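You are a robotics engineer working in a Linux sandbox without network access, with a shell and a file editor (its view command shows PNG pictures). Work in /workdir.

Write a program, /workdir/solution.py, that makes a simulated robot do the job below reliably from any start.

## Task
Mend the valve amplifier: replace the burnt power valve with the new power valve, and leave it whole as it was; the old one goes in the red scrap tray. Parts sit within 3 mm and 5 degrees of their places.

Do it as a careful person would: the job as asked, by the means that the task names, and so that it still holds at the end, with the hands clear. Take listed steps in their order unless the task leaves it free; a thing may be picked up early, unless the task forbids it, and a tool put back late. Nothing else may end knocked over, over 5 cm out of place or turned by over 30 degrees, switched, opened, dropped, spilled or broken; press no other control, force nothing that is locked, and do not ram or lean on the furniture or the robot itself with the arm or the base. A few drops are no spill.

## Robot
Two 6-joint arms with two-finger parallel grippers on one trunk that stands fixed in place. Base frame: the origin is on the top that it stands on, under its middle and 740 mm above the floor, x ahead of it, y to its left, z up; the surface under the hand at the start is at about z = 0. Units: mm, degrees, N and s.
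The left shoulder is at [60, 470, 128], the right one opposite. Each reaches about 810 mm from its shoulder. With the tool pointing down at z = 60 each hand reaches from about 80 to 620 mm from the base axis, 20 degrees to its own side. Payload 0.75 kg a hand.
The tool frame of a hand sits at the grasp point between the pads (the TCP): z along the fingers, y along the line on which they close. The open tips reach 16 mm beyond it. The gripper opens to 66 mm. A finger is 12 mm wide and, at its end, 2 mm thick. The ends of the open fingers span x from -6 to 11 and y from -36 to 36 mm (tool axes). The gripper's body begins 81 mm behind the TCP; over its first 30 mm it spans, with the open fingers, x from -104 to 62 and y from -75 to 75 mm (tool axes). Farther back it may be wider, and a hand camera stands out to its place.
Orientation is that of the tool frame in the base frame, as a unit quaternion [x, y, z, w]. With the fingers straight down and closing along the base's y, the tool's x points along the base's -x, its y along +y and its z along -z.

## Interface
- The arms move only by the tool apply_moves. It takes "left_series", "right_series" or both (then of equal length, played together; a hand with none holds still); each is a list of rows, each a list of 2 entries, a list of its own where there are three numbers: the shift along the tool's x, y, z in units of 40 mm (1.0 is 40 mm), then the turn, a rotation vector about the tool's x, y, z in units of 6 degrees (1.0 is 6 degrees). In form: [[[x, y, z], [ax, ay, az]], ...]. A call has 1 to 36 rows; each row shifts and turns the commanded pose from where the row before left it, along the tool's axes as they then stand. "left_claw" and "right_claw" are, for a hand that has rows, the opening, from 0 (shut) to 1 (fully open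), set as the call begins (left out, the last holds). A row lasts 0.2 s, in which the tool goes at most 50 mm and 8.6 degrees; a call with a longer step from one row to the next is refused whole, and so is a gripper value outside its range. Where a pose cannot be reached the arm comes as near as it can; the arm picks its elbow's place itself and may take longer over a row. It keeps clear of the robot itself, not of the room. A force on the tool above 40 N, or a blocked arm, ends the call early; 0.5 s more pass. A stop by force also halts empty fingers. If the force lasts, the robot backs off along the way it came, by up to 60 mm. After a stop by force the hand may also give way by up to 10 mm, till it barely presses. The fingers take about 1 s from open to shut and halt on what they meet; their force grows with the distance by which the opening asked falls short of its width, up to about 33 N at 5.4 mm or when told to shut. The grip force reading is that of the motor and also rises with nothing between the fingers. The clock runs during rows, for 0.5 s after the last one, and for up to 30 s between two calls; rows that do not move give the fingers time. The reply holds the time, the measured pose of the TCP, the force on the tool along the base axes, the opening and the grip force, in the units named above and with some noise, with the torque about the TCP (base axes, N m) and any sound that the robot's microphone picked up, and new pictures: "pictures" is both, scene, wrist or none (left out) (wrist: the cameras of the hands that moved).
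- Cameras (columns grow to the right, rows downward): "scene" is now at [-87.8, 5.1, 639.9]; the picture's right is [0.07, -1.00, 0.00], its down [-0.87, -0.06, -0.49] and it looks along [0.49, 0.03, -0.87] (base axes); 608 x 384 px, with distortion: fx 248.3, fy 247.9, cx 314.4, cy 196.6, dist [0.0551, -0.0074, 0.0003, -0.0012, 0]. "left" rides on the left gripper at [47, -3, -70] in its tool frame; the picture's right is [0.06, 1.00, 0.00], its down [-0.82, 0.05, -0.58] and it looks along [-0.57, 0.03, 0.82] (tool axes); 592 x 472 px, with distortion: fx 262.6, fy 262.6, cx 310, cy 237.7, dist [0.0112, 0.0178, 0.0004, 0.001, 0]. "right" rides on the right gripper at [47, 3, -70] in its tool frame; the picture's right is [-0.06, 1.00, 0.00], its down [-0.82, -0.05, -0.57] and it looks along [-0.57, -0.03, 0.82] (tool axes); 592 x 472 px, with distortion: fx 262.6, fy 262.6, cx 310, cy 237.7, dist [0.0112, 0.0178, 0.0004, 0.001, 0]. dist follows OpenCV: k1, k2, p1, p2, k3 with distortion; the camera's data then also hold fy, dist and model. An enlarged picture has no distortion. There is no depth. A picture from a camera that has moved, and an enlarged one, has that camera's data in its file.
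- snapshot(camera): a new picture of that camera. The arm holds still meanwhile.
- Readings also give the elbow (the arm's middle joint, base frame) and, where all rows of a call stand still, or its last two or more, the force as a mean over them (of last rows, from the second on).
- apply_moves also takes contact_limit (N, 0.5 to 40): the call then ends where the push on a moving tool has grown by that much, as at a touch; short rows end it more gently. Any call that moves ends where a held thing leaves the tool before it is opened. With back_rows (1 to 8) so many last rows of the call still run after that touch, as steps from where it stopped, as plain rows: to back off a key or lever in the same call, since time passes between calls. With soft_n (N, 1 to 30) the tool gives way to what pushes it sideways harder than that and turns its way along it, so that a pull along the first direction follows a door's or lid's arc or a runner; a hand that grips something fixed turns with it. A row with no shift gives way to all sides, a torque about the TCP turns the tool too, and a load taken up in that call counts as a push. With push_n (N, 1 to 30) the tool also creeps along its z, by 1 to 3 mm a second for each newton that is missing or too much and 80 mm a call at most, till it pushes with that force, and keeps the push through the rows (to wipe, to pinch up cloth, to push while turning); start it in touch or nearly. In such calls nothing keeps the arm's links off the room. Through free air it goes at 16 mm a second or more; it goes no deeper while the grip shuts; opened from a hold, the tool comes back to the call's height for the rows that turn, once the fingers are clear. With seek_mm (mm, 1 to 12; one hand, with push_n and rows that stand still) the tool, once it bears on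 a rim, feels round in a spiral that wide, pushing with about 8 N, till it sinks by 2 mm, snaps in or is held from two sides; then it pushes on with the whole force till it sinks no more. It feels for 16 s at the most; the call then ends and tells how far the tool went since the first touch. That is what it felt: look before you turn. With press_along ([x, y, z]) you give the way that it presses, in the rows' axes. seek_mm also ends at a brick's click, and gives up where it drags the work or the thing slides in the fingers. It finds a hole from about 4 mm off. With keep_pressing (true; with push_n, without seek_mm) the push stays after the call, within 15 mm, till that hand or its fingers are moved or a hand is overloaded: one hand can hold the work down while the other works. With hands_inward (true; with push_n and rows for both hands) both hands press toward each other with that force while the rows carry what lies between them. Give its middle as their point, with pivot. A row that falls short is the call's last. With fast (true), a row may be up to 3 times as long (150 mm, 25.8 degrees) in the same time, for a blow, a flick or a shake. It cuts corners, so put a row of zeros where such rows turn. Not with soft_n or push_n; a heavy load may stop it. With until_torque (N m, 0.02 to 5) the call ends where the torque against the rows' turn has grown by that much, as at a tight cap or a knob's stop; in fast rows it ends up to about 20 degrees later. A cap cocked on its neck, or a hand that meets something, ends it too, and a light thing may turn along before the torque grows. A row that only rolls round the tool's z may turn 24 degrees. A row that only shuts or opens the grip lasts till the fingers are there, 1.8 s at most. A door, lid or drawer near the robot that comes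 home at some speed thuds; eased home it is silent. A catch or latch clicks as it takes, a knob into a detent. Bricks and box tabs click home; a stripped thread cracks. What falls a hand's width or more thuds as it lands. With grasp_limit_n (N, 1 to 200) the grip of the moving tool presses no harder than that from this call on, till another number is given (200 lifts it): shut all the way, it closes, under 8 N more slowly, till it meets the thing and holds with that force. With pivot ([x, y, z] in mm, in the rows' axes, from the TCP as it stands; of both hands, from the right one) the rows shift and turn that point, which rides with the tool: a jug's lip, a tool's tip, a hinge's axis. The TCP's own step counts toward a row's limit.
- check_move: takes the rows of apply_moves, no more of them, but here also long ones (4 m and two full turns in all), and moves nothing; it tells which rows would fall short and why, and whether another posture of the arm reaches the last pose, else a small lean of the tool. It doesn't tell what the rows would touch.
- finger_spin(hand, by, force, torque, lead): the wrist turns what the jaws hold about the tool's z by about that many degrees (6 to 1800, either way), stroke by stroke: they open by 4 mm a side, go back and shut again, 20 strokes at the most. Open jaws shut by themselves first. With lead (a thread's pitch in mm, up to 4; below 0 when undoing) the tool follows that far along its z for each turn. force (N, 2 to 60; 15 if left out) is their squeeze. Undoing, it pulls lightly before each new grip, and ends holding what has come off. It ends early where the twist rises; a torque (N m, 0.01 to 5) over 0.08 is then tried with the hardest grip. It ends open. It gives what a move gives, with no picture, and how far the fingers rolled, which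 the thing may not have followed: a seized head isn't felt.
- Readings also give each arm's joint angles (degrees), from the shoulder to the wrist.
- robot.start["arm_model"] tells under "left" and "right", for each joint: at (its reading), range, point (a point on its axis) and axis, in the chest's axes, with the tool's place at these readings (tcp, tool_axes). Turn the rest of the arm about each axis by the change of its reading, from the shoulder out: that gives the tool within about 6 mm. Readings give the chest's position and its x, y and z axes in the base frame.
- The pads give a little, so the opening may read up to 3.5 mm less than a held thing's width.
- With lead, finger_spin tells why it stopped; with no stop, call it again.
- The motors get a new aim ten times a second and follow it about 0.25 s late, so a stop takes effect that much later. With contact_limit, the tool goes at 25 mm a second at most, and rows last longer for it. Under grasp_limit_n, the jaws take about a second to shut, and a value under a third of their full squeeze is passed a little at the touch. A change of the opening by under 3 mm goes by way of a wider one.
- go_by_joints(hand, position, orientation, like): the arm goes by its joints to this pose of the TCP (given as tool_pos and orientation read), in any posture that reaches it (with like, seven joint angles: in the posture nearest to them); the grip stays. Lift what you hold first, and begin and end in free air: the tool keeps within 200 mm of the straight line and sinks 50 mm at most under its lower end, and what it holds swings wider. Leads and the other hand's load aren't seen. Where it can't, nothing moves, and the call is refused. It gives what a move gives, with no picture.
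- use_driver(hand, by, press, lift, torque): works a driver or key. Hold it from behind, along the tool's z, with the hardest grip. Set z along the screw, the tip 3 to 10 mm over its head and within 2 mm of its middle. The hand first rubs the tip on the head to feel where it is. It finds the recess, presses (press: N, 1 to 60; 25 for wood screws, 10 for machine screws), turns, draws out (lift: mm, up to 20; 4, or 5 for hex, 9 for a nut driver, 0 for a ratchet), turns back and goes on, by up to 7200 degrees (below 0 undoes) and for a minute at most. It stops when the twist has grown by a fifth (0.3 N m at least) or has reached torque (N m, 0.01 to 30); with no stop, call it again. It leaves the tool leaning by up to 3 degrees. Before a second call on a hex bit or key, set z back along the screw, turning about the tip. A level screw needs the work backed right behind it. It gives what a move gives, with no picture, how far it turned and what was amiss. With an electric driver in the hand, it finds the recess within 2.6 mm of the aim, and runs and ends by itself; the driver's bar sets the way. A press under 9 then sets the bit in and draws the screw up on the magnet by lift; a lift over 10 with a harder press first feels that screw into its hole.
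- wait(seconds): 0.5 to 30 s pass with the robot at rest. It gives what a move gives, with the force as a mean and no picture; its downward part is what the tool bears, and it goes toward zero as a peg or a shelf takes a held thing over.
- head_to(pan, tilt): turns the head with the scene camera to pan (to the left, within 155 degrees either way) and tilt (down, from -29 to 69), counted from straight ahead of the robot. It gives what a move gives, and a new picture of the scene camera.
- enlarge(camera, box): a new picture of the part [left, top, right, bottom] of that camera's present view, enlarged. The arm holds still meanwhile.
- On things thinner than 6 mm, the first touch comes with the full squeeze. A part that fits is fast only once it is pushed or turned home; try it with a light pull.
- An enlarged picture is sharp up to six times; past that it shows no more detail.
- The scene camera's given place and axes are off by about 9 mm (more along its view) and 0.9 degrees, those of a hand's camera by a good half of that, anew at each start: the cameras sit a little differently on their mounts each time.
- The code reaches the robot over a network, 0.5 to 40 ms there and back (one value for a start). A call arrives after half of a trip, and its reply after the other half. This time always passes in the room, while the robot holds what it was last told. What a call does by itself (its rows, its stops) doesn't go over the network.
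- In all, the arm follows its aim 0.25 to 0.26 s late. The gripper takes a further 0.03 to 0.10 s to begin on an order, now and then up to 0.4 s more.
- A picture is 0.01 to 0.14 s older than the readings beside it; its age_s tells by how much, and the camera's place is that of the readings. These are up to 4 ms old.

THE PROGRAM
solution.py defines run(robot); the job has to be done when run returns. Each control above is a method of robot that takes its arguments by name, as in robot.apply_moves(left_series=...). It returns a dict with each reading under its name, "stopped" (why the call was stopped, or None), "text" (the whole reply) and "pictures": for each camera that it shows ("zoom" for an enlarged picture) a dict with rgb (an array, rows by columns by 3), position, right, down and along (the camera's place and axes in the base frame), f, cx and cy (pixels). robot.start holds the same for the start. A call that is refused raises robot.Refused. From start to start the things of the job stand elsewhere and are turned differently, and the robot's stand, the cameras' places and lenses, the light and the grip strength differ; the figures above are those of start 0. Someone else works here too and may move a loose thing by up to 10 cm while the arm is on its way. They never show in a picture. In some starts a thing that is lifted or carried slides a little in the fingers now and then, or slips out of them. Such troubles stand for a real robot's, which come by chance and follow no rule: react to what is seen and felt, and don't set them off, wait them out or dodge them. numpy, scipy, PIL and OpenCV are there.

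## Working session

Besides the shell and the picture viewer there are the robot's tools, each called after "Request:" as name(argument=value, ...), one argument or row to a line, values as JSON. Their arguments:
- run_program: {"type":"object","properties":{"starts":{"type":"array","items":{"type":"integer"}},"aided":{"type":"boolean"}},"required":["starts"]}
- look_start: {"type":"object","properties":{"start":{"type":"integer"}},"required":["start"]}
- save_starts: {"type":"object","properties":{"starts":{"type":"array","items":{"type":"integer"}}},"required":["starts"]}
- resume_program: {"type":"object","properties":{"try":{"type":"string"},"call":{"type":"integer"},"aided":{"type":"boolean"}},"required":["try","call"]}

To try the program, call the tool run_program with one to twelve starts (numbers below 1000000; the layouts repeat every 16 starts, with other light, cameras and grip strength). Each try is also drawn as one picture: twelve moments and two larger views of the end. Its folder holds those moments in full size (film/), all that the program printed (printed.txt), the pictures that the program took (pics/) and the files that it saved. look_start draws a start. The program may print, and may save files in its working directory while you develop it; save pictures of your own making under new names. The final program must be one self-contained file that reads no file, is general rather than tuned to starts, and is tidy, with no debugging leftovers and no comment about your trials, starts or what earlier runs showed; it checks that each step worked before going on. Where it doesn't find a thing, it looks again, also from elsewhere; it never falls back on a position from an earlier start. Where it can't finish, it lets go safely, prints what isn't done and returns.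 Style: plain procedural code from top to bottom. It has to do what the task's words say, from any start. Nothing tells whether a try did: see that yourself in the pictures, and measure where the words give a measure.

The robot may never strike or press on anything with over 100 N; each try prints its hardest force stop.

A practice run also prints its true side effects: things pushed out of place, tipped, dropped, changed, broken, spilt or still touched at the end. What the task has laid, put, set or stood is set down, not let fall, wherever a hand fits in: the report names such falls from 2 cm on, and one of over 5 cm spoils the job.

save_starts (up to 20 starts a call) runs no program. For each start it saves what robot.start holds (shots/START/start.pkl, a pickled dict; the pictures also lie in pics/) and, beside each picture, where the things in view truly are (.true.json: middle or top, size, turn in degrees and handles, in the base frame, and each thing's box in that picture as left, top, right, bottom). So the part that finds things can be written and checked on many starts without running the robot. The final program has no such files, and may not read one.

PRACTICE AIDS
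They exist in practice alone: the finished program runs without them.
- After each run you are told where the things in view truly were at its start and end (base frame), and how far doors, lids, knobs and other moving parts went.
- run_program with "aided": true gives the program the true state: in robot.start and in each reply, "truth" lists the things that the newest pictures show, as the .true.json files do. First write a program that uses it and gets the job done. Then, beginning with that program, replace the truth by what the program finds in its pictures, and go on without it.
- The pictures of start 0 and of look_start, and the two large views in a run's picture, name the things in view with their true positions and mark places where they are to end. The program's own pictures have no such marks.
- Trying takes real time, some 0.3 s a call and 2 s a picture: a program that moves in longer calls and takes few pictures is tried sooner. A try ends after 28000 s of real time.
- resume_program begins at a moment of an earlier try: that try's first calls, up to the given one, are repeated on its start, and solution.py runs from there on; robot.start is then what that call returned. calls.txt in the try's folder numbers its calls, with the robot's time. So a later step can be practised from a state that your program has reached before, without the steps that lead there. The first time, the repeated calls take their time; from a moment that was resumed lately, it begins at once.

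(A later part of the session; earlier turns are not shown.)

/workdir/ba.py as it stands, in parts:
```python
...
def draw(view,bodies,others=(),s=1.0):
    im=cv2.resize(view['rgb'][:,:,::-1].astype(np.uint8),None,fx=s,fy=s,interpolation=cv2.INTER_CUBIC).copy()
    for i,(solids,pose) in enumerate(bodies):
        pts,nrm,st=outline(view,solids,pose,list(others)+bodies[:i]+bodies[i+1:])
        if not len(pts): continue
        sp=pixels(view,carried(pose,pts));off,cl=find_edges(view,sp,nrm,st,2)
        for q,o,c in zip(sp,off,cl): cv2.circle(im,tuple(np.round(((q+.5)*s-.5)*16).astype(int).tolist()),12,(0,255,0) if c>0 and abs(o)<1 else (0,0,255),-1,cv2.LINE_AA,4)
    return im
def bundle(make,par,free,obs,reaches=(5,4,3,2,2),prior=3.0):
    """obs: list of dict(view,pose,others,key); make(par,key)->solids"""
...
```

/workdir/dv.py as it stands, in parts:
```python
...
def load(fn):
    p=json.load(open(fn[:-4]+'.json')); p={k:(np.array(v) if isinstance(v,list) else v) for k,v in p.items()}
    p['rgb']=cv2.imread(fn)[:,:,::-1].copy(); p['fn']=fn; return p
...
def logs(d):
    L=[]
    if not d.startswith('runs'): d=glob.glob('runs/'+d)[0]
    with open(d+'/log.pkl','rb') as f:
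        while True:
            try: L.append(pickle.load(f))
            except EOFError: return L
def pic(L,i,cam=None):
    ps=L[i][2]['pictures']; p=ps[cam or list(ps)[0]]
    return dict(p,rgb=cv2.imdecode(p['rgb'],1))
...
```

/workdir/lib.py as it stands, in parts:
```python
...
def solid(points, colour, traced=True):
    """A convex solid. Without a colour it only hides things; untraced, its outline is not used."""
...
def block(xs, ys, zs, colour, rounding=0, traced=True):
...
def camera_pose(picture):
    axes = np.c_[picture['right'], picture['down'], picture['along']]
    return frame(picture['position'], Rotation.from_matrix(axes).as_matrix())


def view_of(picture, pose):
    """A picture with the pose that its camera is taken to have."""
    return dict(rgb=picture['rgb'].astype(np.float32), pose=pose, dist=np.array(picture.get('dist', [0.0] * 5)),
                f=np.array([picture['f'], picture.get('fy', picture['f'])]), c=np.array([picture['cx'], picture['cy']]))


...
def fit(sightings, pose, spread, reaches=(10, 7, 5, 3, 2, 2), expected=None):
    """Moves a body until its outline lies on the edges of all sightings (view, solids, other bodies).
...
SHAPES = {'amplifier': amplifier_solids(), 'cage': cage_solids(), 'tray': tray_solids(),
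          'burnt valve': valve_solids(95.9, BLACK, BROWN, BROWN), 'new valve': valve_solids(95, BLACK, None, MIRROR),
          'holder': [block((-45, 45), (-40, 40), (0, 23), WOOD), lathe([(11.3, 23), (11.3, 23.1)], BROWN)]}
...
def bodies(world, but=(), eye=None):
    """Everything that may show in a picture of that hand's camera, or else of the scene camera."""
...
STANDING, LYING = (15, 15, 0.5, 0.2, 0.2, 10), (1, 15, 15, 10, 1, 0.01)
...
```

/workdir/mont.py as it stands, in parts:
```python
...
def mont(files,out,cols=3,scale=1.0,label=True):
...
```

```bash
cd /workdir && cat job.py
```

```text
# ---------------------------------------------------------------- handling things

PAD = frame((2.5, 0, 10))  # where the pads bear on a thing, in the tool's axes
OPENING = {'cage': 32, 'burnt valve': 46, 'new valve': 50}
THICKNESS = {'cage': 11.5, 'burnt valve': 27, 'new valve': 27}
HOVER, OVER_THE_VALVES = 55, 105


def grasp(height, azimuth, lean):
    """A pose of the tool in a thing's axes: the camera toward the azimuth, the wrist leaning that way too."""
    return frame((0, 0, height)) @ turned(azimuth, lean, 180) @ inv(PAD)


def first_goal(world, hand, name, tool, goals, rise, room):
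    """The first of these poses of a thing at which, and over which, the hand can hold it by that grasp."""
    skin = skin_of(finger_solids(OPENING[name]) + GRIPPER)
    return next((goal for goal in goals
                 if reaches(world, hand, [goal @ tool, raised(goal @ tool, rise)], skin[skin[:, 2] < 0], [name], room)), None)


def choose(world, name, options, goals, rise):
    """The first (pose, grasp) option, and a hand for it, by which the thing can be brought to one of the goals."""
    for room in (12, 5):
        for pose, tool in options:
            for hand in sorted(world['hands'], key=lambda hand: norm(hand['shoulder'] - pose[:3, 3])):
                if all(first_goal(world, hand, name, tool, stops, rise, room) is not None for stops in ([pose], goals)):
                    note('choose', room, [i for i, o in enumerate(options) if o[0] is pose and o[1] is tool])  #DEV
                    world['poses'][name] = pose
                    return hand, tool
    raise RuntimeError(f'no hand can reach the {name}')


def check_place(robot, world, hand, name):
    """Measures a resting thing with the hand's camera."""
    view, pose, others = take_bearings(robot, world, hand), world['poses'][name], bodies(world, [name], hand)
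    spread = (6, 6, 2, 0.5, 0.5, 0.01 if 'valve' in name else 3) if pose[2, 2] > 0.7 else (2, 6, 6, 5, 1, 0.01)
    pose, match, _ = search(view, SHAPES[name], others, [pose], shifts(12, 1.5), spread, 3)
    note('check', name, match, gap(world['poses'][name], pose), tru(name))  #DEV
    if match[0] < 0.45:
        raise RuntimeError(f'the {name} is no longer where it was')
    world['poses'][name] = pose
    return view


def check_hold(robot, world, hand):
    """Measures how the load sits in the fingers, with the hand's camera and the scene camera."""
    name = hand['load']
    spread = (4, 4, 4, 4, 4, 0.01 if 'valve' in name else 3)
    near = (take_bearings(robot, world, hand), SHAPES[name], bodies(world, [name], hand))
    pose, _, _ = search(*near, [pose_of(world, name)], slides(tool_pose(hand)), spread, 3)
    far = (scene_view(robot, world, around(SHAPES[name], pose, 10)), SHAPES[name], bodies(world, [name]))
    first = pose  #DEV
    pose, match, _ = fit([near, far], pose, spread, (8, 5, 3, 2, 2))
    note('hold', name, match, gap(hand['hold'], inv(tool_pose(hand)) @ pose), gap(first, pose), pose[:3, 3], tru(name))  #DEV
    if match[0] < 0.4:
        raise RuntimeError(f'the {name} cannot be made out in the fingers')
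    if name == 'new valve':
        turn, clarity = max((stripe_turn(view, pose, others) for view, _, others in (near, far)), key=lambda s: s[1])
        note('stripe', *[np.array(stripe_turn(view, pose, others)) for view, _, others in (near, far)])  #DEV
        if clarity > 3.3:
            pose = pose @ turned(turn)
    hand['hold'] = inv(tool_pose(hand)) @ pose


def pick(robot, world, name, options, goals, rise):
    """Takes hold of a thing, looking at it again on the way down, and lifts it straight up. Returns the hand."""
    hand, tool = choose(world, name, options, goals, rise)
    for other in world['hands']:
        if other is not hand:
            park(robot, world, other)
    grip(robot, hand, OPENING[name])
    travel(robot, world, hand, raised(world['poses'][name] @ tool, HOVER))
    for height in (HOVER - 12, 0):
        check_place(robot, world, hand, name)
        settle(robot, hand, raised(world['poses'][name] @ tool, height))
    grip(robot, hand, 0)
    note('width', hand['width'], tru(name))  #DEV
    if abs(hand['width'] - THICKNESS[name]) > 4:
        grip(robot, hand, OPENING[name])
        raise RuntimeError(f'the fingers missed the {name}')
    start = tool_pose(hand)
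    hand.update({'load': name, 'load width': hand['width'], 'hold': inv(start) @ world['poses'][name]})
    glide(robot, hand, raised(start, 25), 4, touching=True)
    if gap(start, tool_pose(hand))[2] < 12:
        let_go(robot, world, hand)
        raise RuntimeError(f'the {name} does not come free')
    glide(robot, hand, raised(start, rise))
    return hand


def carry(robot, world, hand, goals, rise):
    """Brings the load over the first goal that the hand can reach, and returns that goal."""
    name = hand['load']
    for room in (10, 2):
        goal = first_goal(world, hand, name, inv(hand['hold']), goals, rise, room)
        if goal is not None:
            travel(robot, world, hand, raised(goal, rise) @ inv(hand['hold']))
            return goal
    raise RuntimeError(f'the {name} cannot be brought to its place as it is held')


def lower(robot, hand, goal, height, step=3):
    """Lowers the load toward that height over its goal. Returns the height that it came to, and whether it snapped in."""
    reply = glide(robot, hand, raised(goal, height) @ inv(hand['hold']), step, touching=True)
    note('lower', height, gap(goal, tool_pose(hand) @ hand['hold']), hand['push'])  #DEV
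    return gap(goal, tool_pose(hand) @ hand['hold'])[2], 'snap' in reply['text']


def let_go(robot, world, hand):
    """Stops pressing, opens the fingers and lifts them clear."""
    name = hand['load']
    follow(robot, hand, [hand['angles']], touching=True)
    world['poses'][name], hand['load'] = pose_of(world, name), None
    grip(robot, hand, OPENING[name])
    glide(robot, hand, raised(tool_pose(hand), HOVER))


def set_down(robot, world, hand, goal):
    """Lowers the load until what is under it bears it, and lets go."""
    lower(robot, hand, goal, 10, 6)
    for height in (-4, -8, -12):
        if lower(robot, hand, goal, height, 2)[0] > height + 3:
            break
    let_go(robot, world, hand)


def plug_in(robot, world, hand, goal, depth, pushes):
    """Lines the load up over a seat of that depth, lowers it in, pushes until it snaps home, and lets go."""
    for _ in range(5):
        for _ in range(3):
            settle(robot, hand, raised(goal, depth + 5) @ inv(hand['hold']))
            check_hold(robot, world, hand)
            miss = gap(goal, pose_of(world, hand['load']))
            if norm(miss[:2]) < 1.3 and norm(miss[3:]) < 1.5:
                break
        height, home = lower(robot, hand, goal, 0)
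        if height < depth - 5:
            break
    else:
        raise RuntimeError(f"the {hand['load']} does not go into its seat")
    for push in pushes:
        home = home or lower(robot, hand, goal, -push)[1]
    let_go(robot, world, hand)


def hand_with(world, name):
    return next((hand for hand in world['hands'] if hand['load'] == name), None)


def seat_of(world, name):
    return world['poses']['amplifier'] @ SEATS[name]


def is_seated(robot, world, name):
    """Whether the scene camera shows a part in its place on the amplifier."""
    for hand in world['hands']:
        park(robot, world, hand)
    seat, others = seat_of(world, name), bodies(world, [name])
    view = scene_view(robot, world, around(SHAPES[name], seat, 15))
    lifts = np.array([frame((0, 0, z)) for z in range(0, 16, 2)])
    pose, match, _ = search(view, SHAPES[name], others, [seat], lifts, (1, 1, 6, 2, 2, 0.01 if 'valve' in name else 3), 2)
    miss = gap(seat, pose)
    note('seated', name, match, miss, tru(name))  #DEV
    if match[0] > 0.6:
        world['poses'][name] = pose
    return match[0] > 0.6 and norm(miss[:3]) < 2.5 and norm(miss[3:]) < 3


# ---------------------------------------------------------------- the job

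def new_hand(robot, side):
    model, chest = robot.start['arm_model'][side], np.array(robot.start['chest position'])
    hand = {'side': side, 'model': model, 'chest': chest, 'shoulder': chest + model['point'][1], 'load': None,
            'first tool': frame(model['tcp'], Rotation.from_matrix(np.transpose(model['tool_axes'])).as_matrix()),
            'fault': np.zeros(15), 'fixes': []}
    take_reading(hand, robot.start, lost=True)
    hand['mount'] = inv(tool_pose(hand)) @ camera_pose(robot.start['pictures'][side])
    return hand


def check_cameras(robot, world):
    """Finds how each hand's camera sits from where it sees the fingers."""
    for hand in world['hands']:
        park(robot, world, hand, (370, 230))
        sightings = []
        for opening in (24, 66):
            grip(robot, hand, opening)
            sightings.append((dict(hand_view(robot, hand), pose=hand['mount']), hand['fingers'], ()))
        fingers, _, _ = fit(sightings, frame(), (5, 5, 5, 0.02, 0.02, 0.02), (25, 18, 10, 6))
        fingers, match, _ = fit(sightings, fingers, (5, 5, 5, 0.4, 0.4, 0.4), (4, 3, 2, 2))
        note('mount', match, gap(frame(), fingers))  #DEV
        if match.mean() < 0.5:
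            raise RuntimeError(f"the {hand['side']} hand's camera does not show its fingers")
        hand['mount'] = inv(fingers) @ hand['mount']


def find_amplifier(robot, world):
    """Finds the amplifier and, since it stands level on the table, corrects the scene camera's pose by it."""
    for pan in (0, 20, -20):
        guesses = [frame((260, 6 * pan, 0), (0, 0, a)) for a in range(0, 360, 6)]
        pose, match, _ = search(look_around(robot, world, pan), WHOLE, (), guesses, shifts(180, 6),
                                (30, 30, 10, 0.5, 0.5, 10), 1.5)
        view = scene_view(robot, world, around(WHOLE, pose, 8))
        pose, match, _ = fit([(view, WHOLE, ())], pose, (30, 30, 30, 3, 3, 10))
        if match[0] > 0.7:
            break
        for hand in world['hands']:
            park(robot, world, hand)
    else:
        raise RuntimeError('the amplifier is nowhere to be seen')
    place = pose[:3, 3] - 0.7 * pose[2, 3] * view['pose'][:3, 2] / view['pose'][2, 2]
    level = frame(place * (1, 1, 0), (0, 0, heading(pose[:, 0])))
    correction = inv(view['pose']) @ level @ inv(pose) @ view['pose']
    world['head fault'] = world['head fault'] @ correction
    world['overview']['pose'] = world['overview']['pose'] @ correction
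    world['poses'] = {'amplifier': level, 'cage': level @ SEATS['cage'], 'burnt valve': level @ SEATS['burnt valve']}
    note('amp', match, gap(frame(), pose), gap(frame(), level), tru('amplifier'))  #DEV


def check_arms(robot, world):
    """Learns each arm's faults from looks at the amplifier in different postures."""
    middle = carried(world['poses']['amplifier'], (0, -20, 260))
    for hand in world['hands']:
        outward = unit((middle - hand['shoulder']) * (1, 1, 0))
        for back, lean, roll in ((90, 0, 0), (20, 15, 70), (20, 15, -70), (60, 10, -35), (60, 10, 35)):
            if len(hand['fixes']) < 3:
                poses = [frame(middle - (back + 2 * more) * outward) @ turned(heading(outward), 180 - lean - more)
                         @ turned(roll) for more in range(0, 45, 5)]
                travel(robot, world, hand, next((pose for pose in poses if in_range(posture(hand, pose))), poses[0]))
                take_bearings(robot, world, hand, WHOLE, world['poses'], 4.5 if hand['fixes'] else 9)
        park(robot, world, hand)
        note(hand['fault'])  #DEV
        if len(hand['fixes']) < 3:
            raise RuntimeError(f"the {hand['side']} hand's camera does not show the amplifier")


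def find_loose_things(robot, world):
    for name in ('tray', 'holder', 'new valve'):
        find(robot, world, name)


def cage_grasps(world):
    return [(world['poses']['cage'], grasp(102.5, azimuth, lean))
            for lean in (0, 10, -10, 20, -20, 30, -30) for azimuth in (0, 180)]


def take_cage_off(robot, world):
    places = bare_places(robot, world, seat_of(world, 'cage'), ('tray', 'holder', 'new valve'))
    hand = hand_with(world, 'cage') or pick(robot, world, 'cage', cage_grasps(world), places, OVER_THE_VALVES)
    place = carry(robot, world, hand, places, 40)
    check_hold(robot, world, hand)
    set_down(robot, world, hand, place)
    check_place(robot, world, hand, 'cage')


def side_grasps(pose, leans):
    """Grasps of a valve with the wrist toward its -x, the side that is up when it lies."""
    spins = range(0, 360, 15) if pose[2, 2] > 0.7 else (0, 15, -15)
    return [(pose @ turned(spin), grasp(64, 180 * (lean > 0), lean)) for lean in leans for spin in spins]


def laid_down(place):
    """Poses in which a valve lies nearly level around a place, with its base on the ground."""
    return [place @ turned(turn) @ frame((-45, 0, 16 - 0.3 * slope), (0, 90 - slope, 0))
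            for slope in (15, 25) for turn in (0, 180, 30, -30, 150, -150, 60, -60, 120, -120)]


def scrap_burnt_valve(robot, world):
    name = 'burnt valve'
    goals = laid_down(raised(world['poses']['tray'], 4))
    hand = hand_with(world, name)
    if not hand:
        pose = world['poses'][name]
        leans = (30, -30, 40, -40, 20, -20) if pose[2, 2] > 0.7 else (75, -75, 90, -90, 60, -60)
        hand = pick(robot, world, name, side_grasps(pose, leans), goals, HOVER)
    carry(robot, world, hand, goals, HOVER)
    find(robot, world, 'tray')
    check_hold(robot, world, hand)
    floor = raised(world['poses']['tray'], 4)
    set_down(robot, world, hand, carry(robot, world, hand, laid_down(floor), HOVER))
    park(robot, world, hand)
    if not spot(robot, world, name, [floor[:3, 3]], 55):
        note('NOT SEEN')


def stand_up_new_valve(robot, world):
    """Stands the new valve in the wooden holder, where it can be taken from above."""
    name = 'new valve'
    spins = [frame((0, 0, 9), (0, 0, spin)) for spin in range(0, 360, 15)]
    hand = hand_with(world, name)
    if not hand:
        options = side_grasps(world['poses'][name], (55, 62, 70, -45, -55, 80, 90))
        hand = pick(robot, world, name, options, [world['poses']['holder'] @ spin for spin in spins], HOVER)
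    for _ in range(2):
        find(robot, world, 'holder')
        goals = sorted((world['poses']['holder'] @ spin for spin in spins),
                       key=lambda goal: norm(posture(hand, goal @ inv(hand['hold'])) - hand['angles']))
        goal = carry(robot, world, hand, goals, 40)
    check_hold(robot, world, hand)
    check_place(robot, world, hand, 'holder')
    plug_in(robot, world, hand, frame(carried(world['poses']['holder'], (0, 0, 9)), goal[:3, :3]), 14, [4])


def read_stripe(robot, world):
    """Finds which way the standing new valve's stripe faces, looking from other sides if need be."""
    name = 'new valve'
    pose = world['poses'][name]
    hand = min(world['hands'], key=lambda hand: norm(hand['shoulder'] - pose[:3, 3]))
    turn, clarity = stripe_turn(scene_view(robot, world, around(SHAPES[name], pose, 10)), pose, bodies(world, [name]))
    note('stripe', turn, clarity)  #DEV
    away = heading(pose[:3, 3] - world['overview']['pose'][:3, 3])
    for azimuth in away + np.array([0, 70, -70, 35, -35, 125, -125, 180]):
        stand = frame(pose[:3, 3]) @ turned(azimuth) @ frame((30, 0, 0)) @ grasp(125, 0, 0)
        if clarity < 3.3 and reaches(world, hand, [stand], skin_of(hand['fingers'] + GRIPPER), room=15):
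            grip(robot, hand, OPENING[name])
            travel(robot, world, hand, stand)
            view = check_place(robot, world, hand, name)
            turn, clarity = stripe_turn(view, world['poses'][name], bodies(world, [name], hand))
            note('stripe', turn, clarity)  #DEV
    if clarity < 3.3:
        raise RuntimeError("the new valve's stripe is nowhere to be seen")
    world['poses'][name] = world['poses'][name] @ turned(turn)


def fit_new_valve(robot, world):
    name = 'new valve'
    hand, seat = hand_with(world, name), seat_of(world, name)
    if not hand:
        find(robot, world, name)
        if world['poses'][name][2, 2] < 0.7:
            stand_up_new_valve(robot, world)
            for hand in world['hands']:
                park(robot, world, hand)
            find(robot, world, name)
        read_stripe(robot, world)
        options = [(world['poses'][name], grasp(64, aside - 90, lean))
                   for asides in ((45, -45, 20, -20, 0, 65, -65), (90, -90, 135, -135, 180))
                   for lean in (0, 12, -12, 24, -24) for aside in asides]
        hand = pick(robot, world, name, options, [seat], HOVER)
    carry(robot, world, hand, [seat], HOVER)
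    check_hold(robot, world, hand)
    plug_in(robot, world, hand, seat, 14, (6, 12, 17))
    if not is_seated(robot, world, name):
        raise RuntimeError('the new valve does not sit in its socket')


def put_cage_back(robot, world):
    hand, seat = hand_with(world, 'cage'), seat_of(world, 'cage')
    if not hand:
        before = world['poses']['cage']
        find(robot, world, 'cage')
        if world['poses']['cage'][:3, 0] @ before[:3, 0] < 0:
            world['poses']['cage'] = world['poses']['cage'] @ turned(180)
        hand = pick(robot, world, 'cage', cage_grasps(world), [seat], OVER_THE_VALVES)
    carry(robot, world, hand, [seat], OVER_THE_VALVES)
    check_hold(robot, world, hand)
    glide(robot, hand, raised(seat, OVER_THE_VALVES - 6) @ inv(hand['hold']))
    plug_in(robot, world, hand, seat, 10, (6, 12, 17))
    if not is_seated(robot, world, 'cage'):
        raise RuntimeError('the cage does not sit in its place')


STEPS = [("check the hands' cameras", check_cameras), ('find the amplifier', find_amplifier),
         ('check the arms', check_arms), ('find the loose things', find_loose_things),
         ('take the cage off', take_cage_off), ('put the burnt valve in the tray', scrap_burnt_valve),
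         ('plug in the new valve', fit_new_valve), ('put the cage back', put_cage_back)]


def run(robot):
    world = {'hands': [new_hand(robot, side) for side in ('left', 'right')], 'poses': {}, 'head fault': frame()}
    for index, (title, step) in enumerate(STEPS):
        note('=====', title, _tm.process_time()); _pk.dump(world, open(f'world{_N[0]}.pkl', 'wb'))  #DEV
        for attempt in range(2):
            try:
                step(robot, world)
                break
            except RuntimeError as trouble:
                print(title, trouble)
                note('TROUBLE', trouble)
                robot.wait(seconds=2); look_around(robot, world); note([tru(n) for n in SHAPES])
                for hand in world['hands']:
                    rise_clear(robot, world, hand)
                    if not hand['load']:
                        park(robot, world, hand)
        else:
            return
```

```bash
cd /workdir && cat rp.py dv.py lg.sh && sed -n 1,71p ba.py && ls runs runs/011_start14
```

```text
"""Replays a logged run with its own code and stores the world before each check."""
from dv import *
import importlib.util, copy, os, sys, tempfile
class Done(BaseException): pass
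class Replay:
    Refused=KeyError
    def __init__(s,L,n=0): s.L=L;s.n=n;s.start=s.get(0)
    def get(s,i):
        o=dict(s.L[i][2])
        if o.get('pictures'): o['pictures']={c:pic(s.L,i,c) for c in o['pictures']}
        return o
    def __getattr__(s,name):
        def f(**k):
            s.n+=1
            if s.n>=len(s.L) or s.L[s.n][0]!=name: raise Done((s.n,name))
            return s.get(s.n)
        return f
def truth(L,i,name):
    key={'amplifier':'grey valve amp','cage':'black valve cage','holder':'wooden','tray':'red scrap'}.get(name,name.split()[0])
    for j in range(min(i,len(L)-1),-1,-1):
        for t in L[j][2].get('truth') or []:
            if t['name'].startswith(key) and 'size' in t and 'centre' in t: return t['centre'],t['yaw'],t['tilt']
def states(run):
    d=os.path.abspath('runs/'+run);fn=d+'/states.pkl'
    if not os.path.exists(fn):
        L=logs(run);cwd=os.getcwd();os.chdir(tempfile.mkdtemp())
        sp=importlib.util.spec_from_file_location('s',d+'/solution.py');m=importlib.util.module_from_spec(sp);sp.loader.exec_module(m)
        r=Replay(L);out=[];m.print=lambda *a:None
        def hook(n):
            g=getattr(m,n)
            def f(robot,world,*a,**k):
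                w,a2=copy.deepcopy((world,a));w['overview']['rgb']=w['overview']['rgb'].astype(np.uint8);out.append((n,r.n,w,a2));return g(robot,world,*a,**k)
            setattr(m,n,f)
        for n in ('check_hold','check_place','is_seated'): hook(n)
        try: m._run(r)
        except Done as e: print('ended',e)
        os.chdir(cwd);pickle.dump(out,open(fn,'wb'))
    return pickle.load(open(fn,'rb'))
if __name__=='__main__':
    from multiprocessing import Pool
    Pool(6).map(states,[os.path.basename(d) for d in glob.glob('runs/'+sys.argv[1])])
import json, glob
from kin import *
from mont import mont
from scipy.optimize import least_squares
np.set_printoptions(precision=2,suppress=True,linewidth=200)
def load(fn):
    p=json.load(open(fn[:-4]+'.json')); p={k:(np.array(v) if isinstance(v,list) else v) for k,v in p.items()}
    p['rgb']=cv2.imread(fn)[:,:,::-1].copy(); p['fn']=fn; return p
def camT(p):
    u,s,vt=np.linalg.svd(np.c_[p['right'],p['down'],p['along']]); return T(u@vt,p['position'])
def ex(v): return T(Rot.from_rotvec(v[3:],degrees=True).as_matrix(),v[:3])
def pj(p,C,P):
    Q=(np.atleast_2d(P)-C[:3,3])@C[:3,:3]
    K=np.array([[p['f'],0,p['cx']],[0,p.get('fy',p['f']),p['cy']],[0,0,1]])
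    return cv2.projectPoints(Q.astype(float),np.zeros(3),np.zeros(3),K,np.array(p.get('dist',np.zeros(5)),float))[0][:,0]
def bp(p,C,uv,ax,val):
    K=np.array([[p['f'],0,p['cx']],[0,p.get('fy',p['f']),p['cy']],[0,0,1]])
    d=cv2.undistortPoints(np.array(uv,float).reshape(-1,1,2),K,np.array(p.get('dist',np.zeros(5)),float))[:,0]
    d=np.c_[d,np.ones(len(d))]@C[:3,:3].T
    return C[:3,3]+d*((val-C[ax,3])/d[:,ax])[:,None]
def rect(p,C,ax,val,ur,vr,s=4,grid=10,gamma=0.7):
    a,b=[i for i in range(3) if i!=ax]
    U,V=np.meshgrid(np.arange(ur[0],ur[1],1/s),np.arange(vr[1],vr[0],-1/s))
    P=np.zeros(U.shape+(3,));P[...,a]=U;P[...,b]=V;P[...,ax]=val
    Q=(P-C[:3,3])@C[:3,:3]
    if 'dist' in p: uv=pj(p,C,P.reshape(-1,3)).reshape(U.shape+(2,)).astype(np.float32)
    else: uv=(Q[...,:2]/Q[...,2:]*p['f']+[p['cx'],p['cy']]).astype(np.float32)
    im=cv2.remap(p['rgb'][:,:,::-1],uv[...,0],uv[...,1],cv2.INTER_CUBIC)
    im=(255*(im/255.)**gamma).astype(np.uint8)
    for u in range(int(np.ceil(ur[0]/grid))*grid,int(ur[1]),grid):
        for v in range(int(np.ceil(vr[0]/grid))*grid,int(vr[1]),grid):
            cv2.drawMarker(im,(int((u-ur[0])*s),int((vr[1]-v)*s)),(0,255,0),0,4)
        if u%(2*grid)==0: cv2.putText(im,str(u),(int((u-ur[0])*s)-10,12),0,0.4,(255,0,0),1)
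    for v in range(int(np.ceil(vr[0]/grid))*grid,int(vr[1]),grid):
        if v%(2*grid)==0: cv2.putText(im,str(v),(0,int((vr[1]-v)*s)+4),0,0.4,(255,0,0),1)
    return im
def logs(d):
    L=[]
    if not d.startswith('runs'): d=glob.glob('runs/'+d)[0]
    with open(d+'/log.pkl','rb') as f:
        while True:
            try: L.append(pickle.load(f))
            except EOFError: return L
def pic(L,i,cam=None):
    ps=L[i][2]['pictures']; p=ps[cam or list(ps)[0]]
    return dict(p,rgb=cv2.imdecode(p['rgb'],1))
def state(L,i):
    while 'left_tool_pos' not in L[i][2]: i-=1
    return L[i][2]
def show(L,items,cols=3,scale=1.0,out='v/m.png',gamma=1):
    ims=[]
    for it in items:
        i,cam=it if isinstance(it,tuple) else (it,None)
        im=(255*(pic(L,i,cam)['rgb'][:,:,::-1]/255.)**gamma).astype(np.uint8).copy(); cv2.putText(im,str(i),(4,20),0,0.7,(0,255,255),2); ims.append(im)
    mont(ims,out,cols,scale)
def pics(L): return [(i,c) for i,(n,k,o) in enumerate(L) for c in (o.get('pictures') or {})]
#!/bin/sh
# lg.sh run from to [exclude]
awk -v a=$2 -v b=$3 '$1>=a && $1<=b' runs/$1/out.txt | grep -Ev "${4:-settle|colour}" | sed -E 's/([0-9]\.[0-9])[0-9]+/\1/g; s/\. / /g; s/-0 /0 /g' | tr -s ' ' | cut -c1-200
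from dv import *
from vis import *
def slopes(view,pose,pts,nrm):
    s0=pixels(view,carried(pose,pts))
    return s0,np.stack([((pixels(view,carried(nudged(pose,d*0.01),pts))-s0)*nrm).sum(1)/0.01 for d in np.eye(6)],1)
def fit1(view,solids,pose,others=(),reaches=(10,7,5,3,2,2),sig=(30,30,30,10,10,10)):
    prior=pose
    for reach in reaches:
        pts,nrm,st=outline(view,solids,pose,others)
        if len(pts)<10: return pose,0
        s0,A=slopes(view,pose,pts,nrm)
        off,cl=find_edges(view,s0,nrm,st,reach)
        x=np.zeros(6);W=np.diag(1/np.array(sig,float)**2)
        for sc in (1,.7,.5,.3,.25):
            w=cl/(1+((off-A@x)/(reach*sc))**2)**2*.2
            x=np.linalg.solve(A.T@(A*w[:,None])+W,A.T@(w*off)+W@gap(pose,prior))
        pose=nudged(pose,x)
    return pose,np.mean((abs(off-A@x)<1)*(cl>0))
def coarse(view,solids,pose,others=(),deg=7,n=4):
    pts,nrm,st=outline(view,solids,pose,others,9)
    s=view['f'][0]/130
    g=cv2.GaussianBlur(np.log(view['rgb'].mean(2)+20),(0,0),s)
    G=np.dstack(np.gradient(g)[::-1])*s
    C=view['pose'];P=carried(inv(C)@pose,pts);v0=dict(view,pose=np.eye(4))
    g1=np.arange(-deg,deg+.1,.5);cand=np.array(list(itertools.product(g1,g1,np.arange(-deg,deg+.1,1.5))))
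    Rs=Rot.from_rotvec(cand,degrees=True).as_matrix()
    sp=pixels(v0,np.einsum('kij,nj->kni',Rs,P))
    sc=np.tanh((sample(G,sp)*nrm).sum(-1)*np.sign(st.sum(1))*8).mean(1)
    out=[];used=[]
    for i in np.argsort(-sc):
        if all(norm((cand[i]-u)*(1,1,.4))>1.3 for u in used):
            used.append(cand[i]);out.append(fit1(view,solids,C@frame(turn=cand[i])@inv(C)@pose,others))
            if len(out)==n: break
    return max(out,key=lambda o:o[1])
def draw(view,bodies,others=(),s=1.0):
    im=cv2.resize(view['rgb'][:,:,::-1].astype(np.uint8),None,fx=s,fy=s,interpolation=cv2.INTER_CUBIC).copy()
    for i,(solids,pose) in enumerate(bodies):
        pts,nrm,st=outline(view,solids,pose,list(others)+bodies[:i]+bodies[i+1:])
        if not len(pts): continue
        sp=pixels(view,carried(pose,pts));off,cl=find_edges(view,sp,nrm,st,2)
        for q,o,c in zip(sp,off,cl): cv2.circle(im,tuple(np.round(((q+.5)*s-.5)*16).astype(int).tolist()),12,(0,255,0) if c>0 and abs(o)<1 else (0,0,255),-1,cv2.LINE_AA,4)
    return im
def bundle(make,par,free,obs,reaches=(5,4,3,2,2),prior=3.0):
    """obs: list of dict(view,pose,others,key); make(par,key)->solids"""
    par=dict(par)
    for reach in reaches:
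        keys=set(o['key'] for o in obs)
        S={k:make(par,k) for k in keys}
        D={k:[[(b['points']-a['points'])/0.01 for a,b in zip(S[k],make(dict(par,**{n:par[n]+0.01}),k))] for n in free] for k in keys}
        As=[];bs=[];cs=[]
        for i,o in enumerate(obs):
            v=o['view'];pts,nrm,st=outline(v,S[o['key']],o['pose'],o.get('others',()),3);tg=outline.tags
            s0,A=slopes(v,o['pose'],pts,nrm);off,cl=find_edges(v,s0,nrm,st,reach)
            Ap=np.zeros((len(pts),len(free)+6*len(obs)));Ap[:,len(free)+6*i:len(free)+6*i+6]=A
            G=A[:,:3]@o['pose'][:3,:3]
            for si in np.unique(tg[:,0]).astype(int):
                m=tg[:,0]==si;a=tg[m,1].astype(int);b=tg[m,2].astype(int);t=tg[m,3:]
                for j in range(len(free)):
                    d=D[o['key']][j][si];Ap[m,j]=((d[a]*(1-t)+d[b]*t)*G[m]).sum(1)
            As.append(Ap);bs.append(off);cs.append(cl);o['q']=np.mean((abs(off)<1)*(cl>0))
        A=np.vstack(As);b=np.concatenate(bs);c=np.concatenate(cs);x=np.zeros(A.shape[1])
        W=np.diag(np.r_[np.full(len(free),1/prior**2),np.concatenate([1/np.array(o.get('sig',[30]*6),float)**2 for o in obs])])
        for sc in (1,.6,.4,.3):
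            w=c/(1+((b-A@x)/(reach*sc))**2)**2*.2
            H=A.T@(A*w[:,None])+W;x=np.linalg.solve(H,A.T@(w*b))
        for j,n in enumerate(free): par[n]+=x[j]
        for i,o in enumerate(obs): o['pose']=nudged(o['pose'],x[len(free)+6*i:][:6])
    sd=np.sqrt(np.diag(inv(H)))
    print('q',np.round([o['q'] for o in obs],2),'med',np.median(abs(b[c>0])).round(2))
    print(', '.join(f'{n}={par[n]:.2f}'+(f'(±{sd[j]:.1f})' if sd[j]>.3 else '') for j,n in enumerate(free)))
    return par
runs:
002_start12
002_start14
003_start12
004_start12
005_start8
006_start8
007_start8
008_start8
009_start0
010_start8
011_start10
011_start13
011_start14
011_start15
011_start2
011_start7

runs/011_start14:
calls.txt
film
film.png
log.pkl
out.txt
pics
printed.txt
solution.py
world0.pkl
world10.pkl
world116.pkl
world12.pkl
world201.pkl
world26.pkl
world65.pkl
world88.pkl
```

View /workdir/start0/pics/000_scene.png

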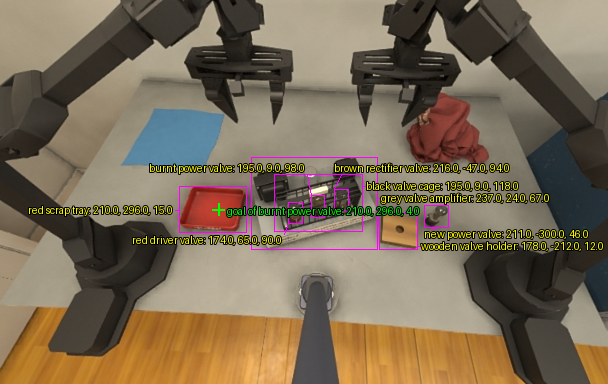

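```bash
cd /workdir && sed -i 's/m.print=lambda \*a:None/m.print=lambda *a,**k:None/; s/Pool(6)/Pool(2)/' rp.py && time OMP_NUM_THREADS=1 python3 rp.py '011*' 2>&1 | tail; ls -la runs/011*/states.pkl
```

```text
-rw-r--r-- 1 agent agent  5236874 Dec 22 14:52 runs/011_start10/states.pkl
-rw-r--r-- 1 agent agent 10478340 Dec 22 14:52 runs/011_start13/states.pkl
-rw-r--r-- 1 agent agent 20250581 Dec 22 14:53 runs/011_start14/states.pkl
-rw-r--r-- 1 agent agent  6728387 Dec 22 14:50 runs/011_start15/states.pkl
-rw-r--r-- 1 agent agent 15017108 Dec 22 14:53 runs/011_start2/states.pkl
-rw-r--r-- 1 agent agent 15789859 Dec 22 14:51 runs/011_start7/states.pkl
real	3m48.221s
user	6m31.201s
sys	0m11.000s
```

```bash
cd /workdir && sh lg.sh 011_start14 0 400 'settle|colour|fix|travel|spot'
```

```text
0 ===== check the hands' cameras 0.6
5 mount [0.8 1 ] [ 5.7 1.3 1.4 0 -0.0 0.0]
10 mount [0.7 1 ] [ 7.4 -3.8 -2.0 0.1 -0.0 -0.2]
10 ===== find the amplifier 0.8
12 amp [0.9] [ 225.8 -27.3 0.7 0.3 0.6 -124.9] [ 226.1 -27.3 0 0 0 -124.9] ('T', [225, -24, 67], -124, 0)
12 ===== check the arms 6.0
19 [ 0.5 0.2 -0.0 -0.9 2.4 -3.7 12.2 -2.9 0.8 1.1 0.0 -0.7 -0.0 0.1 0.0]
26 [-0.8 -0.0 0.0 0.8 -0.2 3.4 -4.3 -2.3 -0.2 0.8 0.0 -0.2 -0.1 0.0 0.0]
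26 ===== find the loose things 10.7
28 close tray [0.5] [203.0 253 0.0] ('T', [201, 259, 15], -89, 0)
30 close tray [0.2] [167.0 -84.7 0 ] ('T', [201, 259, 15], -89, 0)
32 close tray [0.5] [203.0 252.9 -0.0] ('T', [201, 259, 15], -89, 0)
37 close tray [0.5] [-112.5 -157.8 0 ] ('T', [201, 259, 15], -89, 0)
39 close tray [0.4] [-108.9 158.7 0 ] ('T', [201, 259, 15], -89, 0)
42 close tray [0.4] [ -65.4 -474.1 0.0] ('T', [201, 259, 15], -89, 0)
44 close tray [0.4] [-54.5 473.7 0.0] ('T', [201, 259, 15], -89, 0)
54 close tray [0.2] [ 486.8 -400.8 0.0] ('T', [201, 259, 15], -89, 0)
59 close tray [0.5] [203.1 252.6 0.0] ('T', [201, 259, 15], -89, 0)
63 close holder [1.] [ 143.8 -263.1 -0.0] ('T', [146, -260, 12], -85, 0)
65 close new valve [0.7] [ 77.7 -259.6 16.4] ('T', [33, -255, 15], -95, 92)
65 ===== take the cage off 82.6
66 choose 12 [0]
69 check cage [1.] [-0.3 0.5 0.1 -0.0 0.0 0.0] ('T', [187, 2, 118], -124, 0)
74 check cage [0.9] [ 0.1 -0.2 0.2 -0.0 -0.0 0 ] ('T', [187, 2, 118], -124, 0)
77 width 11.4 ('T', [187, 2, 118], -124, 0)
78 ! apply_moves None ['heard: pop']
82 hold cage [0.9 0.2] [ 0.6 -0.2 -0.1 0.1 0.1 0.0] [ 0.1 0 0.0 0.0 -0.0 -0.0] [460.3 201.7 38.4] ('T', [458, 205, 95], -169, 0)
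83 lower 10 [-2.2 -0.7 8.6 0.1 0.2 -0.2] -3.3
84 lower -4 [-1.1 -0.9 -0.7 0.0 -0.0 -0.2] 0.4
88 check cage [1.] [ 0.1 0 -0.0 -0.2 -0.0 0.0] ('T', [455, 204, 56], -170, 0)
88 ===== put the burnt valve in the tray 85.2
88 choose 12 [0]
91 check burnt valve [0.9] [ 0.1 -0.0 0.4 -0.0 0 0 ] ('T', [187, 2, 98], -124, 0)
93 check burnt valve [0.9] [ 0.0 0.2 0.0 -0.0 0.0 0 ] ('T', [187, 2, 98], -124, 0)
96 width 27.4 ('T', [187, 2, 98], -124, 0)
97 ! apply_moves None ['heard: pop']
102 close tray [0.6] [203.5 252.6 -0.0] ('T', [201, 259, 15], -89, 0)
104 hold burnt valve [0.8 0.2 ] [-3.2 -0.0 2.4 -0.4 -7.8 0.2] [-0.0 1.4 2.0 0.0 0.2 -0.4 ] [206.3 209.6 66.9] ('T', [203, 253, 89], 91, 65)
106 lower 10 [-3.3 0.9 7.8 0.3 0.5 -0.3] -1.3
107 lower -4 [-2.3 0.2 -4.4 0.1 0.7 0.0] 0.1
108 lower -8 [-1.5 -0.1 -8.6 0 0.7 0.1] -1.8
109 lower -12 [ -1.9 -0.8 -11.9 -0.2 0.8 0.1] 0.6
115 close burnt valve [0.3] [197.3 221.0 3.9] ('T', [206, 249, 19], 156, 92)
116 close burnt valve [0.8] [189.6 204.9 20.3] ('T', [206, 249, 19], 156, 92)
116 ===== plug in the new valve 89.6
118 close new valve [0.7] [ 77.6 -259.6 16.5] ('T', [33, -255, 15], -95, 92)
118 choose 12 [0]
122 check new valve [0.8] [ 0.8 1.7 -0.3 -0.0 -0.0 0.1 ] ('T', [33, -255, 15], -95, 92)
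126 check new valve [0.7] [ 0.2 -0.1 -0.2 -0.0 -0.0 0.1] ('T', [33, -255, 15], -95, 92)
132 width 27.2 ('T', [33, -256, 15], -95, 92)
136 close holder [1.] [ 143.8 -263.1 -0.0] ('T', [146, -260, 12], -85, 0)
139 close holder [1.] [ 143.8 -263.1 -0.0] ('T', [146, -260, 12], -85, 0)
142 hold new valve [0.6 0.4] [ 0.8 0.7 -4.3 -0.1 13.3 0.2] [-0.7 -0.1 -0.3 -0.1 0.8 -0.0] [ 147.8 -264.1 50.3] ('T', [146, -261, 96], -29, 2)
142 stripe [-174.4 1.2] [-55.7 0.7]
143 check holder [0.7] [ 0.1 -0.2 -0.1 0 0 0.1] ('T', [146, -260, 12], -85, 0)
146 hold new valve [0.8 0.3] [-0.4 -0.4 3.0 0.4 -6.7 -0.9] [ 1.2 0.1 0.1 0.2 -1.7 -0.0] [ 139.9 -264.2 26.9] ('T', [152, -260, 73], -30, 16)
146 stripe [-172.4 1.2] [117.2 1.6]
150 hold new valve [0.8 0.3] [-0.2 -0.2 -0.4 0.2 0.1 -0.4] [ 0.4 0.0 0.1 0.0 -0.3 0 ] [ 143.9 -263.4 27.8] ('T', [150, -260, 74], -30, 9)
150 stripe [-173.3 1.1] [113.5 0.8]
151 lower 0 [-0.7 -0.0 1.8 0.1 0.3 0.2] 3.2
152 lower -4 [-1.8 0.0 1.5 0.0 0.8 0.0] 10.7
158 close new valve [0.9] [ 142.6 -263.1 8.8] ('T', [144, -260, 55], -29, 0)
159 stripe 132.6 0.7
163 check new valve [0.9] [ 0.5 0.0 0.0 -0.0 -0.0 0 ] ('T', [144, -260, 55], -29, 0)
163 stripe -32.5 2.1
166 check new valve [1.] [ 0.0 0.1 -0.0 0.0 0 0 ] ('T', [144, -260, 55], -29, 0)
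166 stripe -176.0 0.8
169 check new valve [1.] [ 0.2 0.1 -0.0 -0.0 -0.0 0 ] ('T', [144, -260, 55], -29, 0)
169 stripe -29.7 6.4
169 choose 12 [0]
172 check new valve [0.9] [-0.1 -0.1 0.1 -0.0 -0.0 0 ] ('T', [144, -260, 55], -29, 0)
178 check new valve [0.9] [-0.1 0.3 -0.0 -0.0 -0.0 0 ] ('T', [144, -260, 55], -29, 0)
184 width 27.6 ('T', [144, -259, 56], -29, 1)
189 hold new valve [0.7 0.9] [-1.4 -0.2 0.6 0.0 -0.7 0.0] [-0.0 0.0 -0.6 0.7 0.2 0.0] [189.7 -0.9 104.1] ('T', [188, 2, 150], -130, 0)
189 stripe [-8.1 3.6] [-5.5 5.7 ]
194 hold new valve [0.7 0.8] [-0.0 -0.2 -0.6 0.8 -0.2 0.0] [ 0.0 -0.2 0.1 -0.1 0.1 0 ] [189.8 -1.1 71.7] ('T', [188, 2, 117], -125, 0)
194 stripe [-1.3 3.5] [-0.0 5.7]
195 lower 0 [ 0.2 0.2 1.7 0.2 -0.0 -0.0] 2.6
196 ! apply_moves None ['heard: snap']
196 lower -6 [-0.1 0.6 0.3 0.5 -0.3 0.1] 3.0
201 seated new valve [0.9] [-0.4 -0.0 0.8 0.1 0.0 0 ] ('T', [187, 2, 98], -125, 0)
201 ===== put the cage back 101.8
203 close cage [0.9] [459.6 197.8 -0.1 ] ('T', [455, 204, 56], -170, 0)
203 choose 12 [0]
206 check cage [0.9] [-1.8 2.3 -0.9 -0.1 0.0 -0.0] ('T', [455, 204, 56], -170, 0)
210 check cage [1.] [ 0.2 0.1 -0.0 -0.0 0.0 -0.0] ('T', [455, 204, 56], -170, 0)
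214 width 11.8 ('T', [455, 204, 56], -170, 0)
219 hold cage [0.7 0.9] [ 0.9 -0.0 3.0 0.0 -0.0 0.1] [-0.1 -0.5 0.7 0.1 -0.1 -0.1 ] [185.5 -1.8 166.5] ('T', [184, 2, 222], -125, 0)
227 hold cage [0.9 0.9] [-0.1 0.0 7.2 0 0.1 -0.0] [-0.0 -0.3 0.4 0.0 -0.0 -0.1 ] [189.2 -3.1 69.4] ('T', [188, 0, 125], -124, 0)
231 hold cage [0.9 0.9] [-0.5 0.0 -0.0 -0.0 -0.1 -0.0] [ 0.1 -0.0 0.5 0.0 -0.0 -0.0] [189.0 -1.4 77.6 ] ('T', [188, 2, 133], -124, 0)
232 lower 0 [ 0.2 -1.2 1.4 -0.3 0.0 -0.1] 3.8
233 ! apply_moves None ['heard: snap']
233 lower -6 [-0.4 -0.7 0.6 -0.4 -0.0 -0.1] 1.1
238 seated cage [0.9] [ 0.0 -0.0 -0.0 0.0 0 -0.0] ('T', [187, 2, 118], -124, 0)
```

```bash
cd /workdir && cat > t5.py <<'E'
from rp import *
import lib; from lib import *
from ba import draw
import ba
ba.outline=lib.outline
L=logs('011_start14')
w=pickle.load(open('runs/011_start14/world65.pkl','rb'))
ims=[]
for i in (28,59,102):
    p=pic(L,i); v=view_of(p,camera_pose(p)@w['head fault'])
    ims.append(draw(v,[(SHAPES['tray'],w['poses']['tray'])],bodies(w,['tray'])))
    ims.append(p['rgb'][:,:,::-1].copy())
mont(ims,'v/m.png',2,0.8)
E
python3 t5.py
```

```text
(no output)
```

View /workdir/v/m.png

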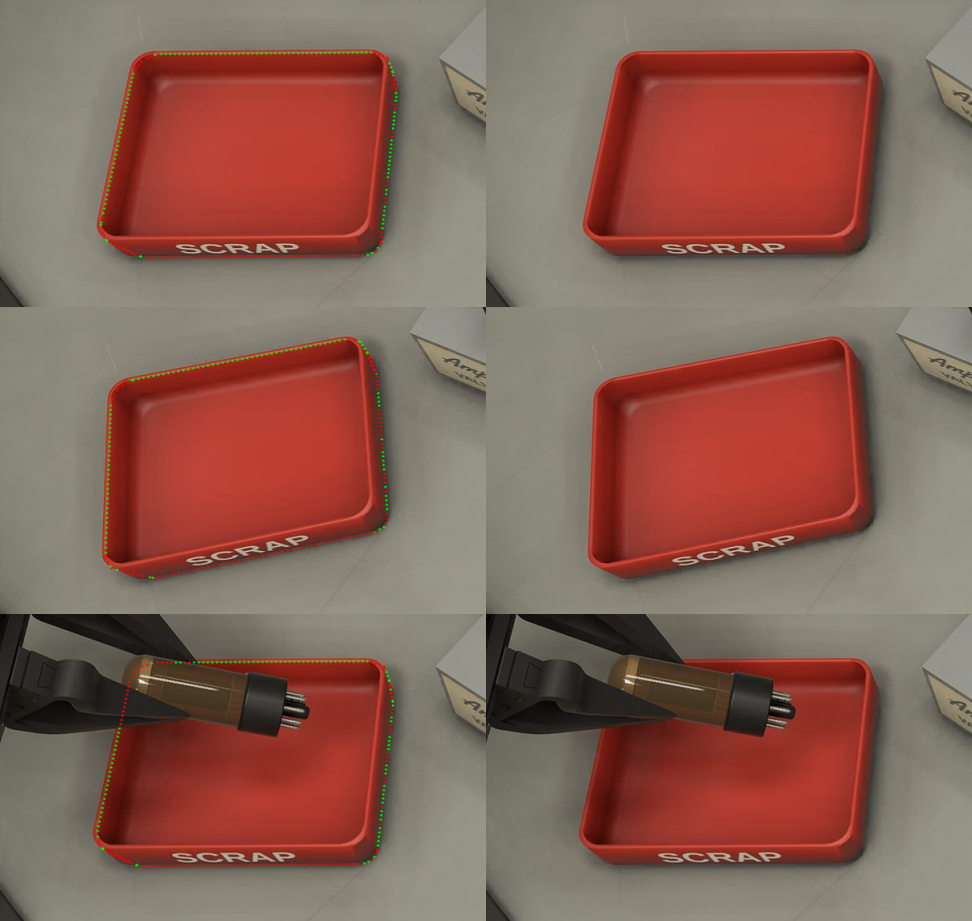

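```bash
cd /workdir && cat > t6.py <<'E'
from rp import *
import lib; from lib import *
import ba,re
from ba import draw,bundle
for n in ('outline','find_edges','pixels'): setattr(ba,n,getattr(lib,n))
obs=[]
for d in sorted(glob.glob('runs/011*')):
    L=logs(d); ws=sorted(glob.glob(d+'/world*.pkl'),key=lambda f:int(re.findall(r'world(\d+)',f)[0]))
    w=pickle.load(open(ws[4],'rb'))
    for l in open(d+'/out.txt'):
        if 'close tray' in l:
            i=int(l.split()[0]); p=pic(L,i); v=view_of(p,camera_pose(p)@w['head fault'])
            obs.append(dict(view=v,pose=w['poses']['tray'],others=bodies(w,['tray']),key=0,sig=(30,30,.5,.2,.2,10))); print(d,l[:40]); break
def make(P,k):
    corners = [(np.array([P['a'] * np.sign(np.cos(a)), P['b'] * np.sign(np.sin(a))]), np.array([np.cos(a), np.sin(a)]))
               for a in np.radians([quarter + k for quarter in range(0, 360, 90) for k in (0.1, 45, 89.9)])]
    ribs = [[(*middle + r * outward, z) for r, z in ((P['r0'], 0), (P['r1'], 30), (P['r1']-3, 30), (P['r0']-3, 0))] for middle, outward in corners]
    return [solid(ribs[k - 1] + ribs[k], C) for k in range(12)] + [block((-68, 68), (-53, 53), (0, 4), C, traced=False)]
for C in ((150,35,30),(200,50,45),(230,70,60),(255,85,75)):
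    P=dict(a=63,b=48,r0=8,r1=12)
    print(C,[round(float(fit([(o['view'],make(P,0),o['others'])],o['pose'],STANDING)[1][0]),2) for o in obs])
    ob=[dict(o) for o in obs]
    P=bundle(make,P,list(P),ob)
    print(C,[round(float(fit([(o['view'],make(P,0),o['others'])],o['pose'],STANDING)[1][0]),2) for o in obs])
E
python3 t6.py
```

```text
runs/011_start10 28 close tray [0.59] [124.01 241.97   0.
runs/011_start13 30 close tray [0.68] [162.17 247.53  -0.
runs/011_start14 28 close tray [0.51] [203.05 253.     0.
runs/011_start15 28 close tray [0.67] [141.94 246.94   0.
runs/011_start2 28 close tray [0.84] [ 58.91 241.7   -0.
runs/011_start7 28 close tray [0.68] [110.99 153.51   0.
(150, 35, 30) [0.6, 0.68, 0.49, 0.68, 0.83, 0.68]
q [0.66 0.66 0.83 0.74 0.87 0.73] med 0.22
a=65.33(±0.4), b=49.63(±0.4), r0=6.86(±0.4), r1=9.72(±0.4)
(150, 35, 30) [0.69, 0.66, 0.57, 0.67, 0.89, 0.64]
(200, 50, 45) [0.55, 0.53, 0.54, 0.59, 0.67, 0.61]
q [0.66 0.85 0.87 0.83 0.79 0.69] med 0.26
a=65.90(±0.4), b=49.38(±0.4), r0=7.50(±0.3), r1=9.55(±0.5)
(200, 50, 45) [0.69, 0.71, 0.69, 0.72, 0.82, 0.6]
(230, 70, 60) [0.59, 0.65, 0.57, 0.64, 0.57, 0.61]
q [0.73 0.81 0.89 0.79 0.8  0.8 ] med 0.16
a=64.83, b=49.58, r0=8.22, r1=10.51(±0.3)
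(230, 70, 60) [0.74, 0.84, 0.73, 0.79, 0.81, 0.83]
(255, 85, 75) [0.66, 0.59, 0.54, 0.62, 0.59, 0.58]
q [0.76 0.85 0.87 0.82 0.92 0.92] med 0.14
a=64.54, b=49.49, r0=8.00, r1=10.74(±0.3)
(255, 85, 75) [0.76, 0.86, 0.72, 0.82, 0.93, 0.93]
```

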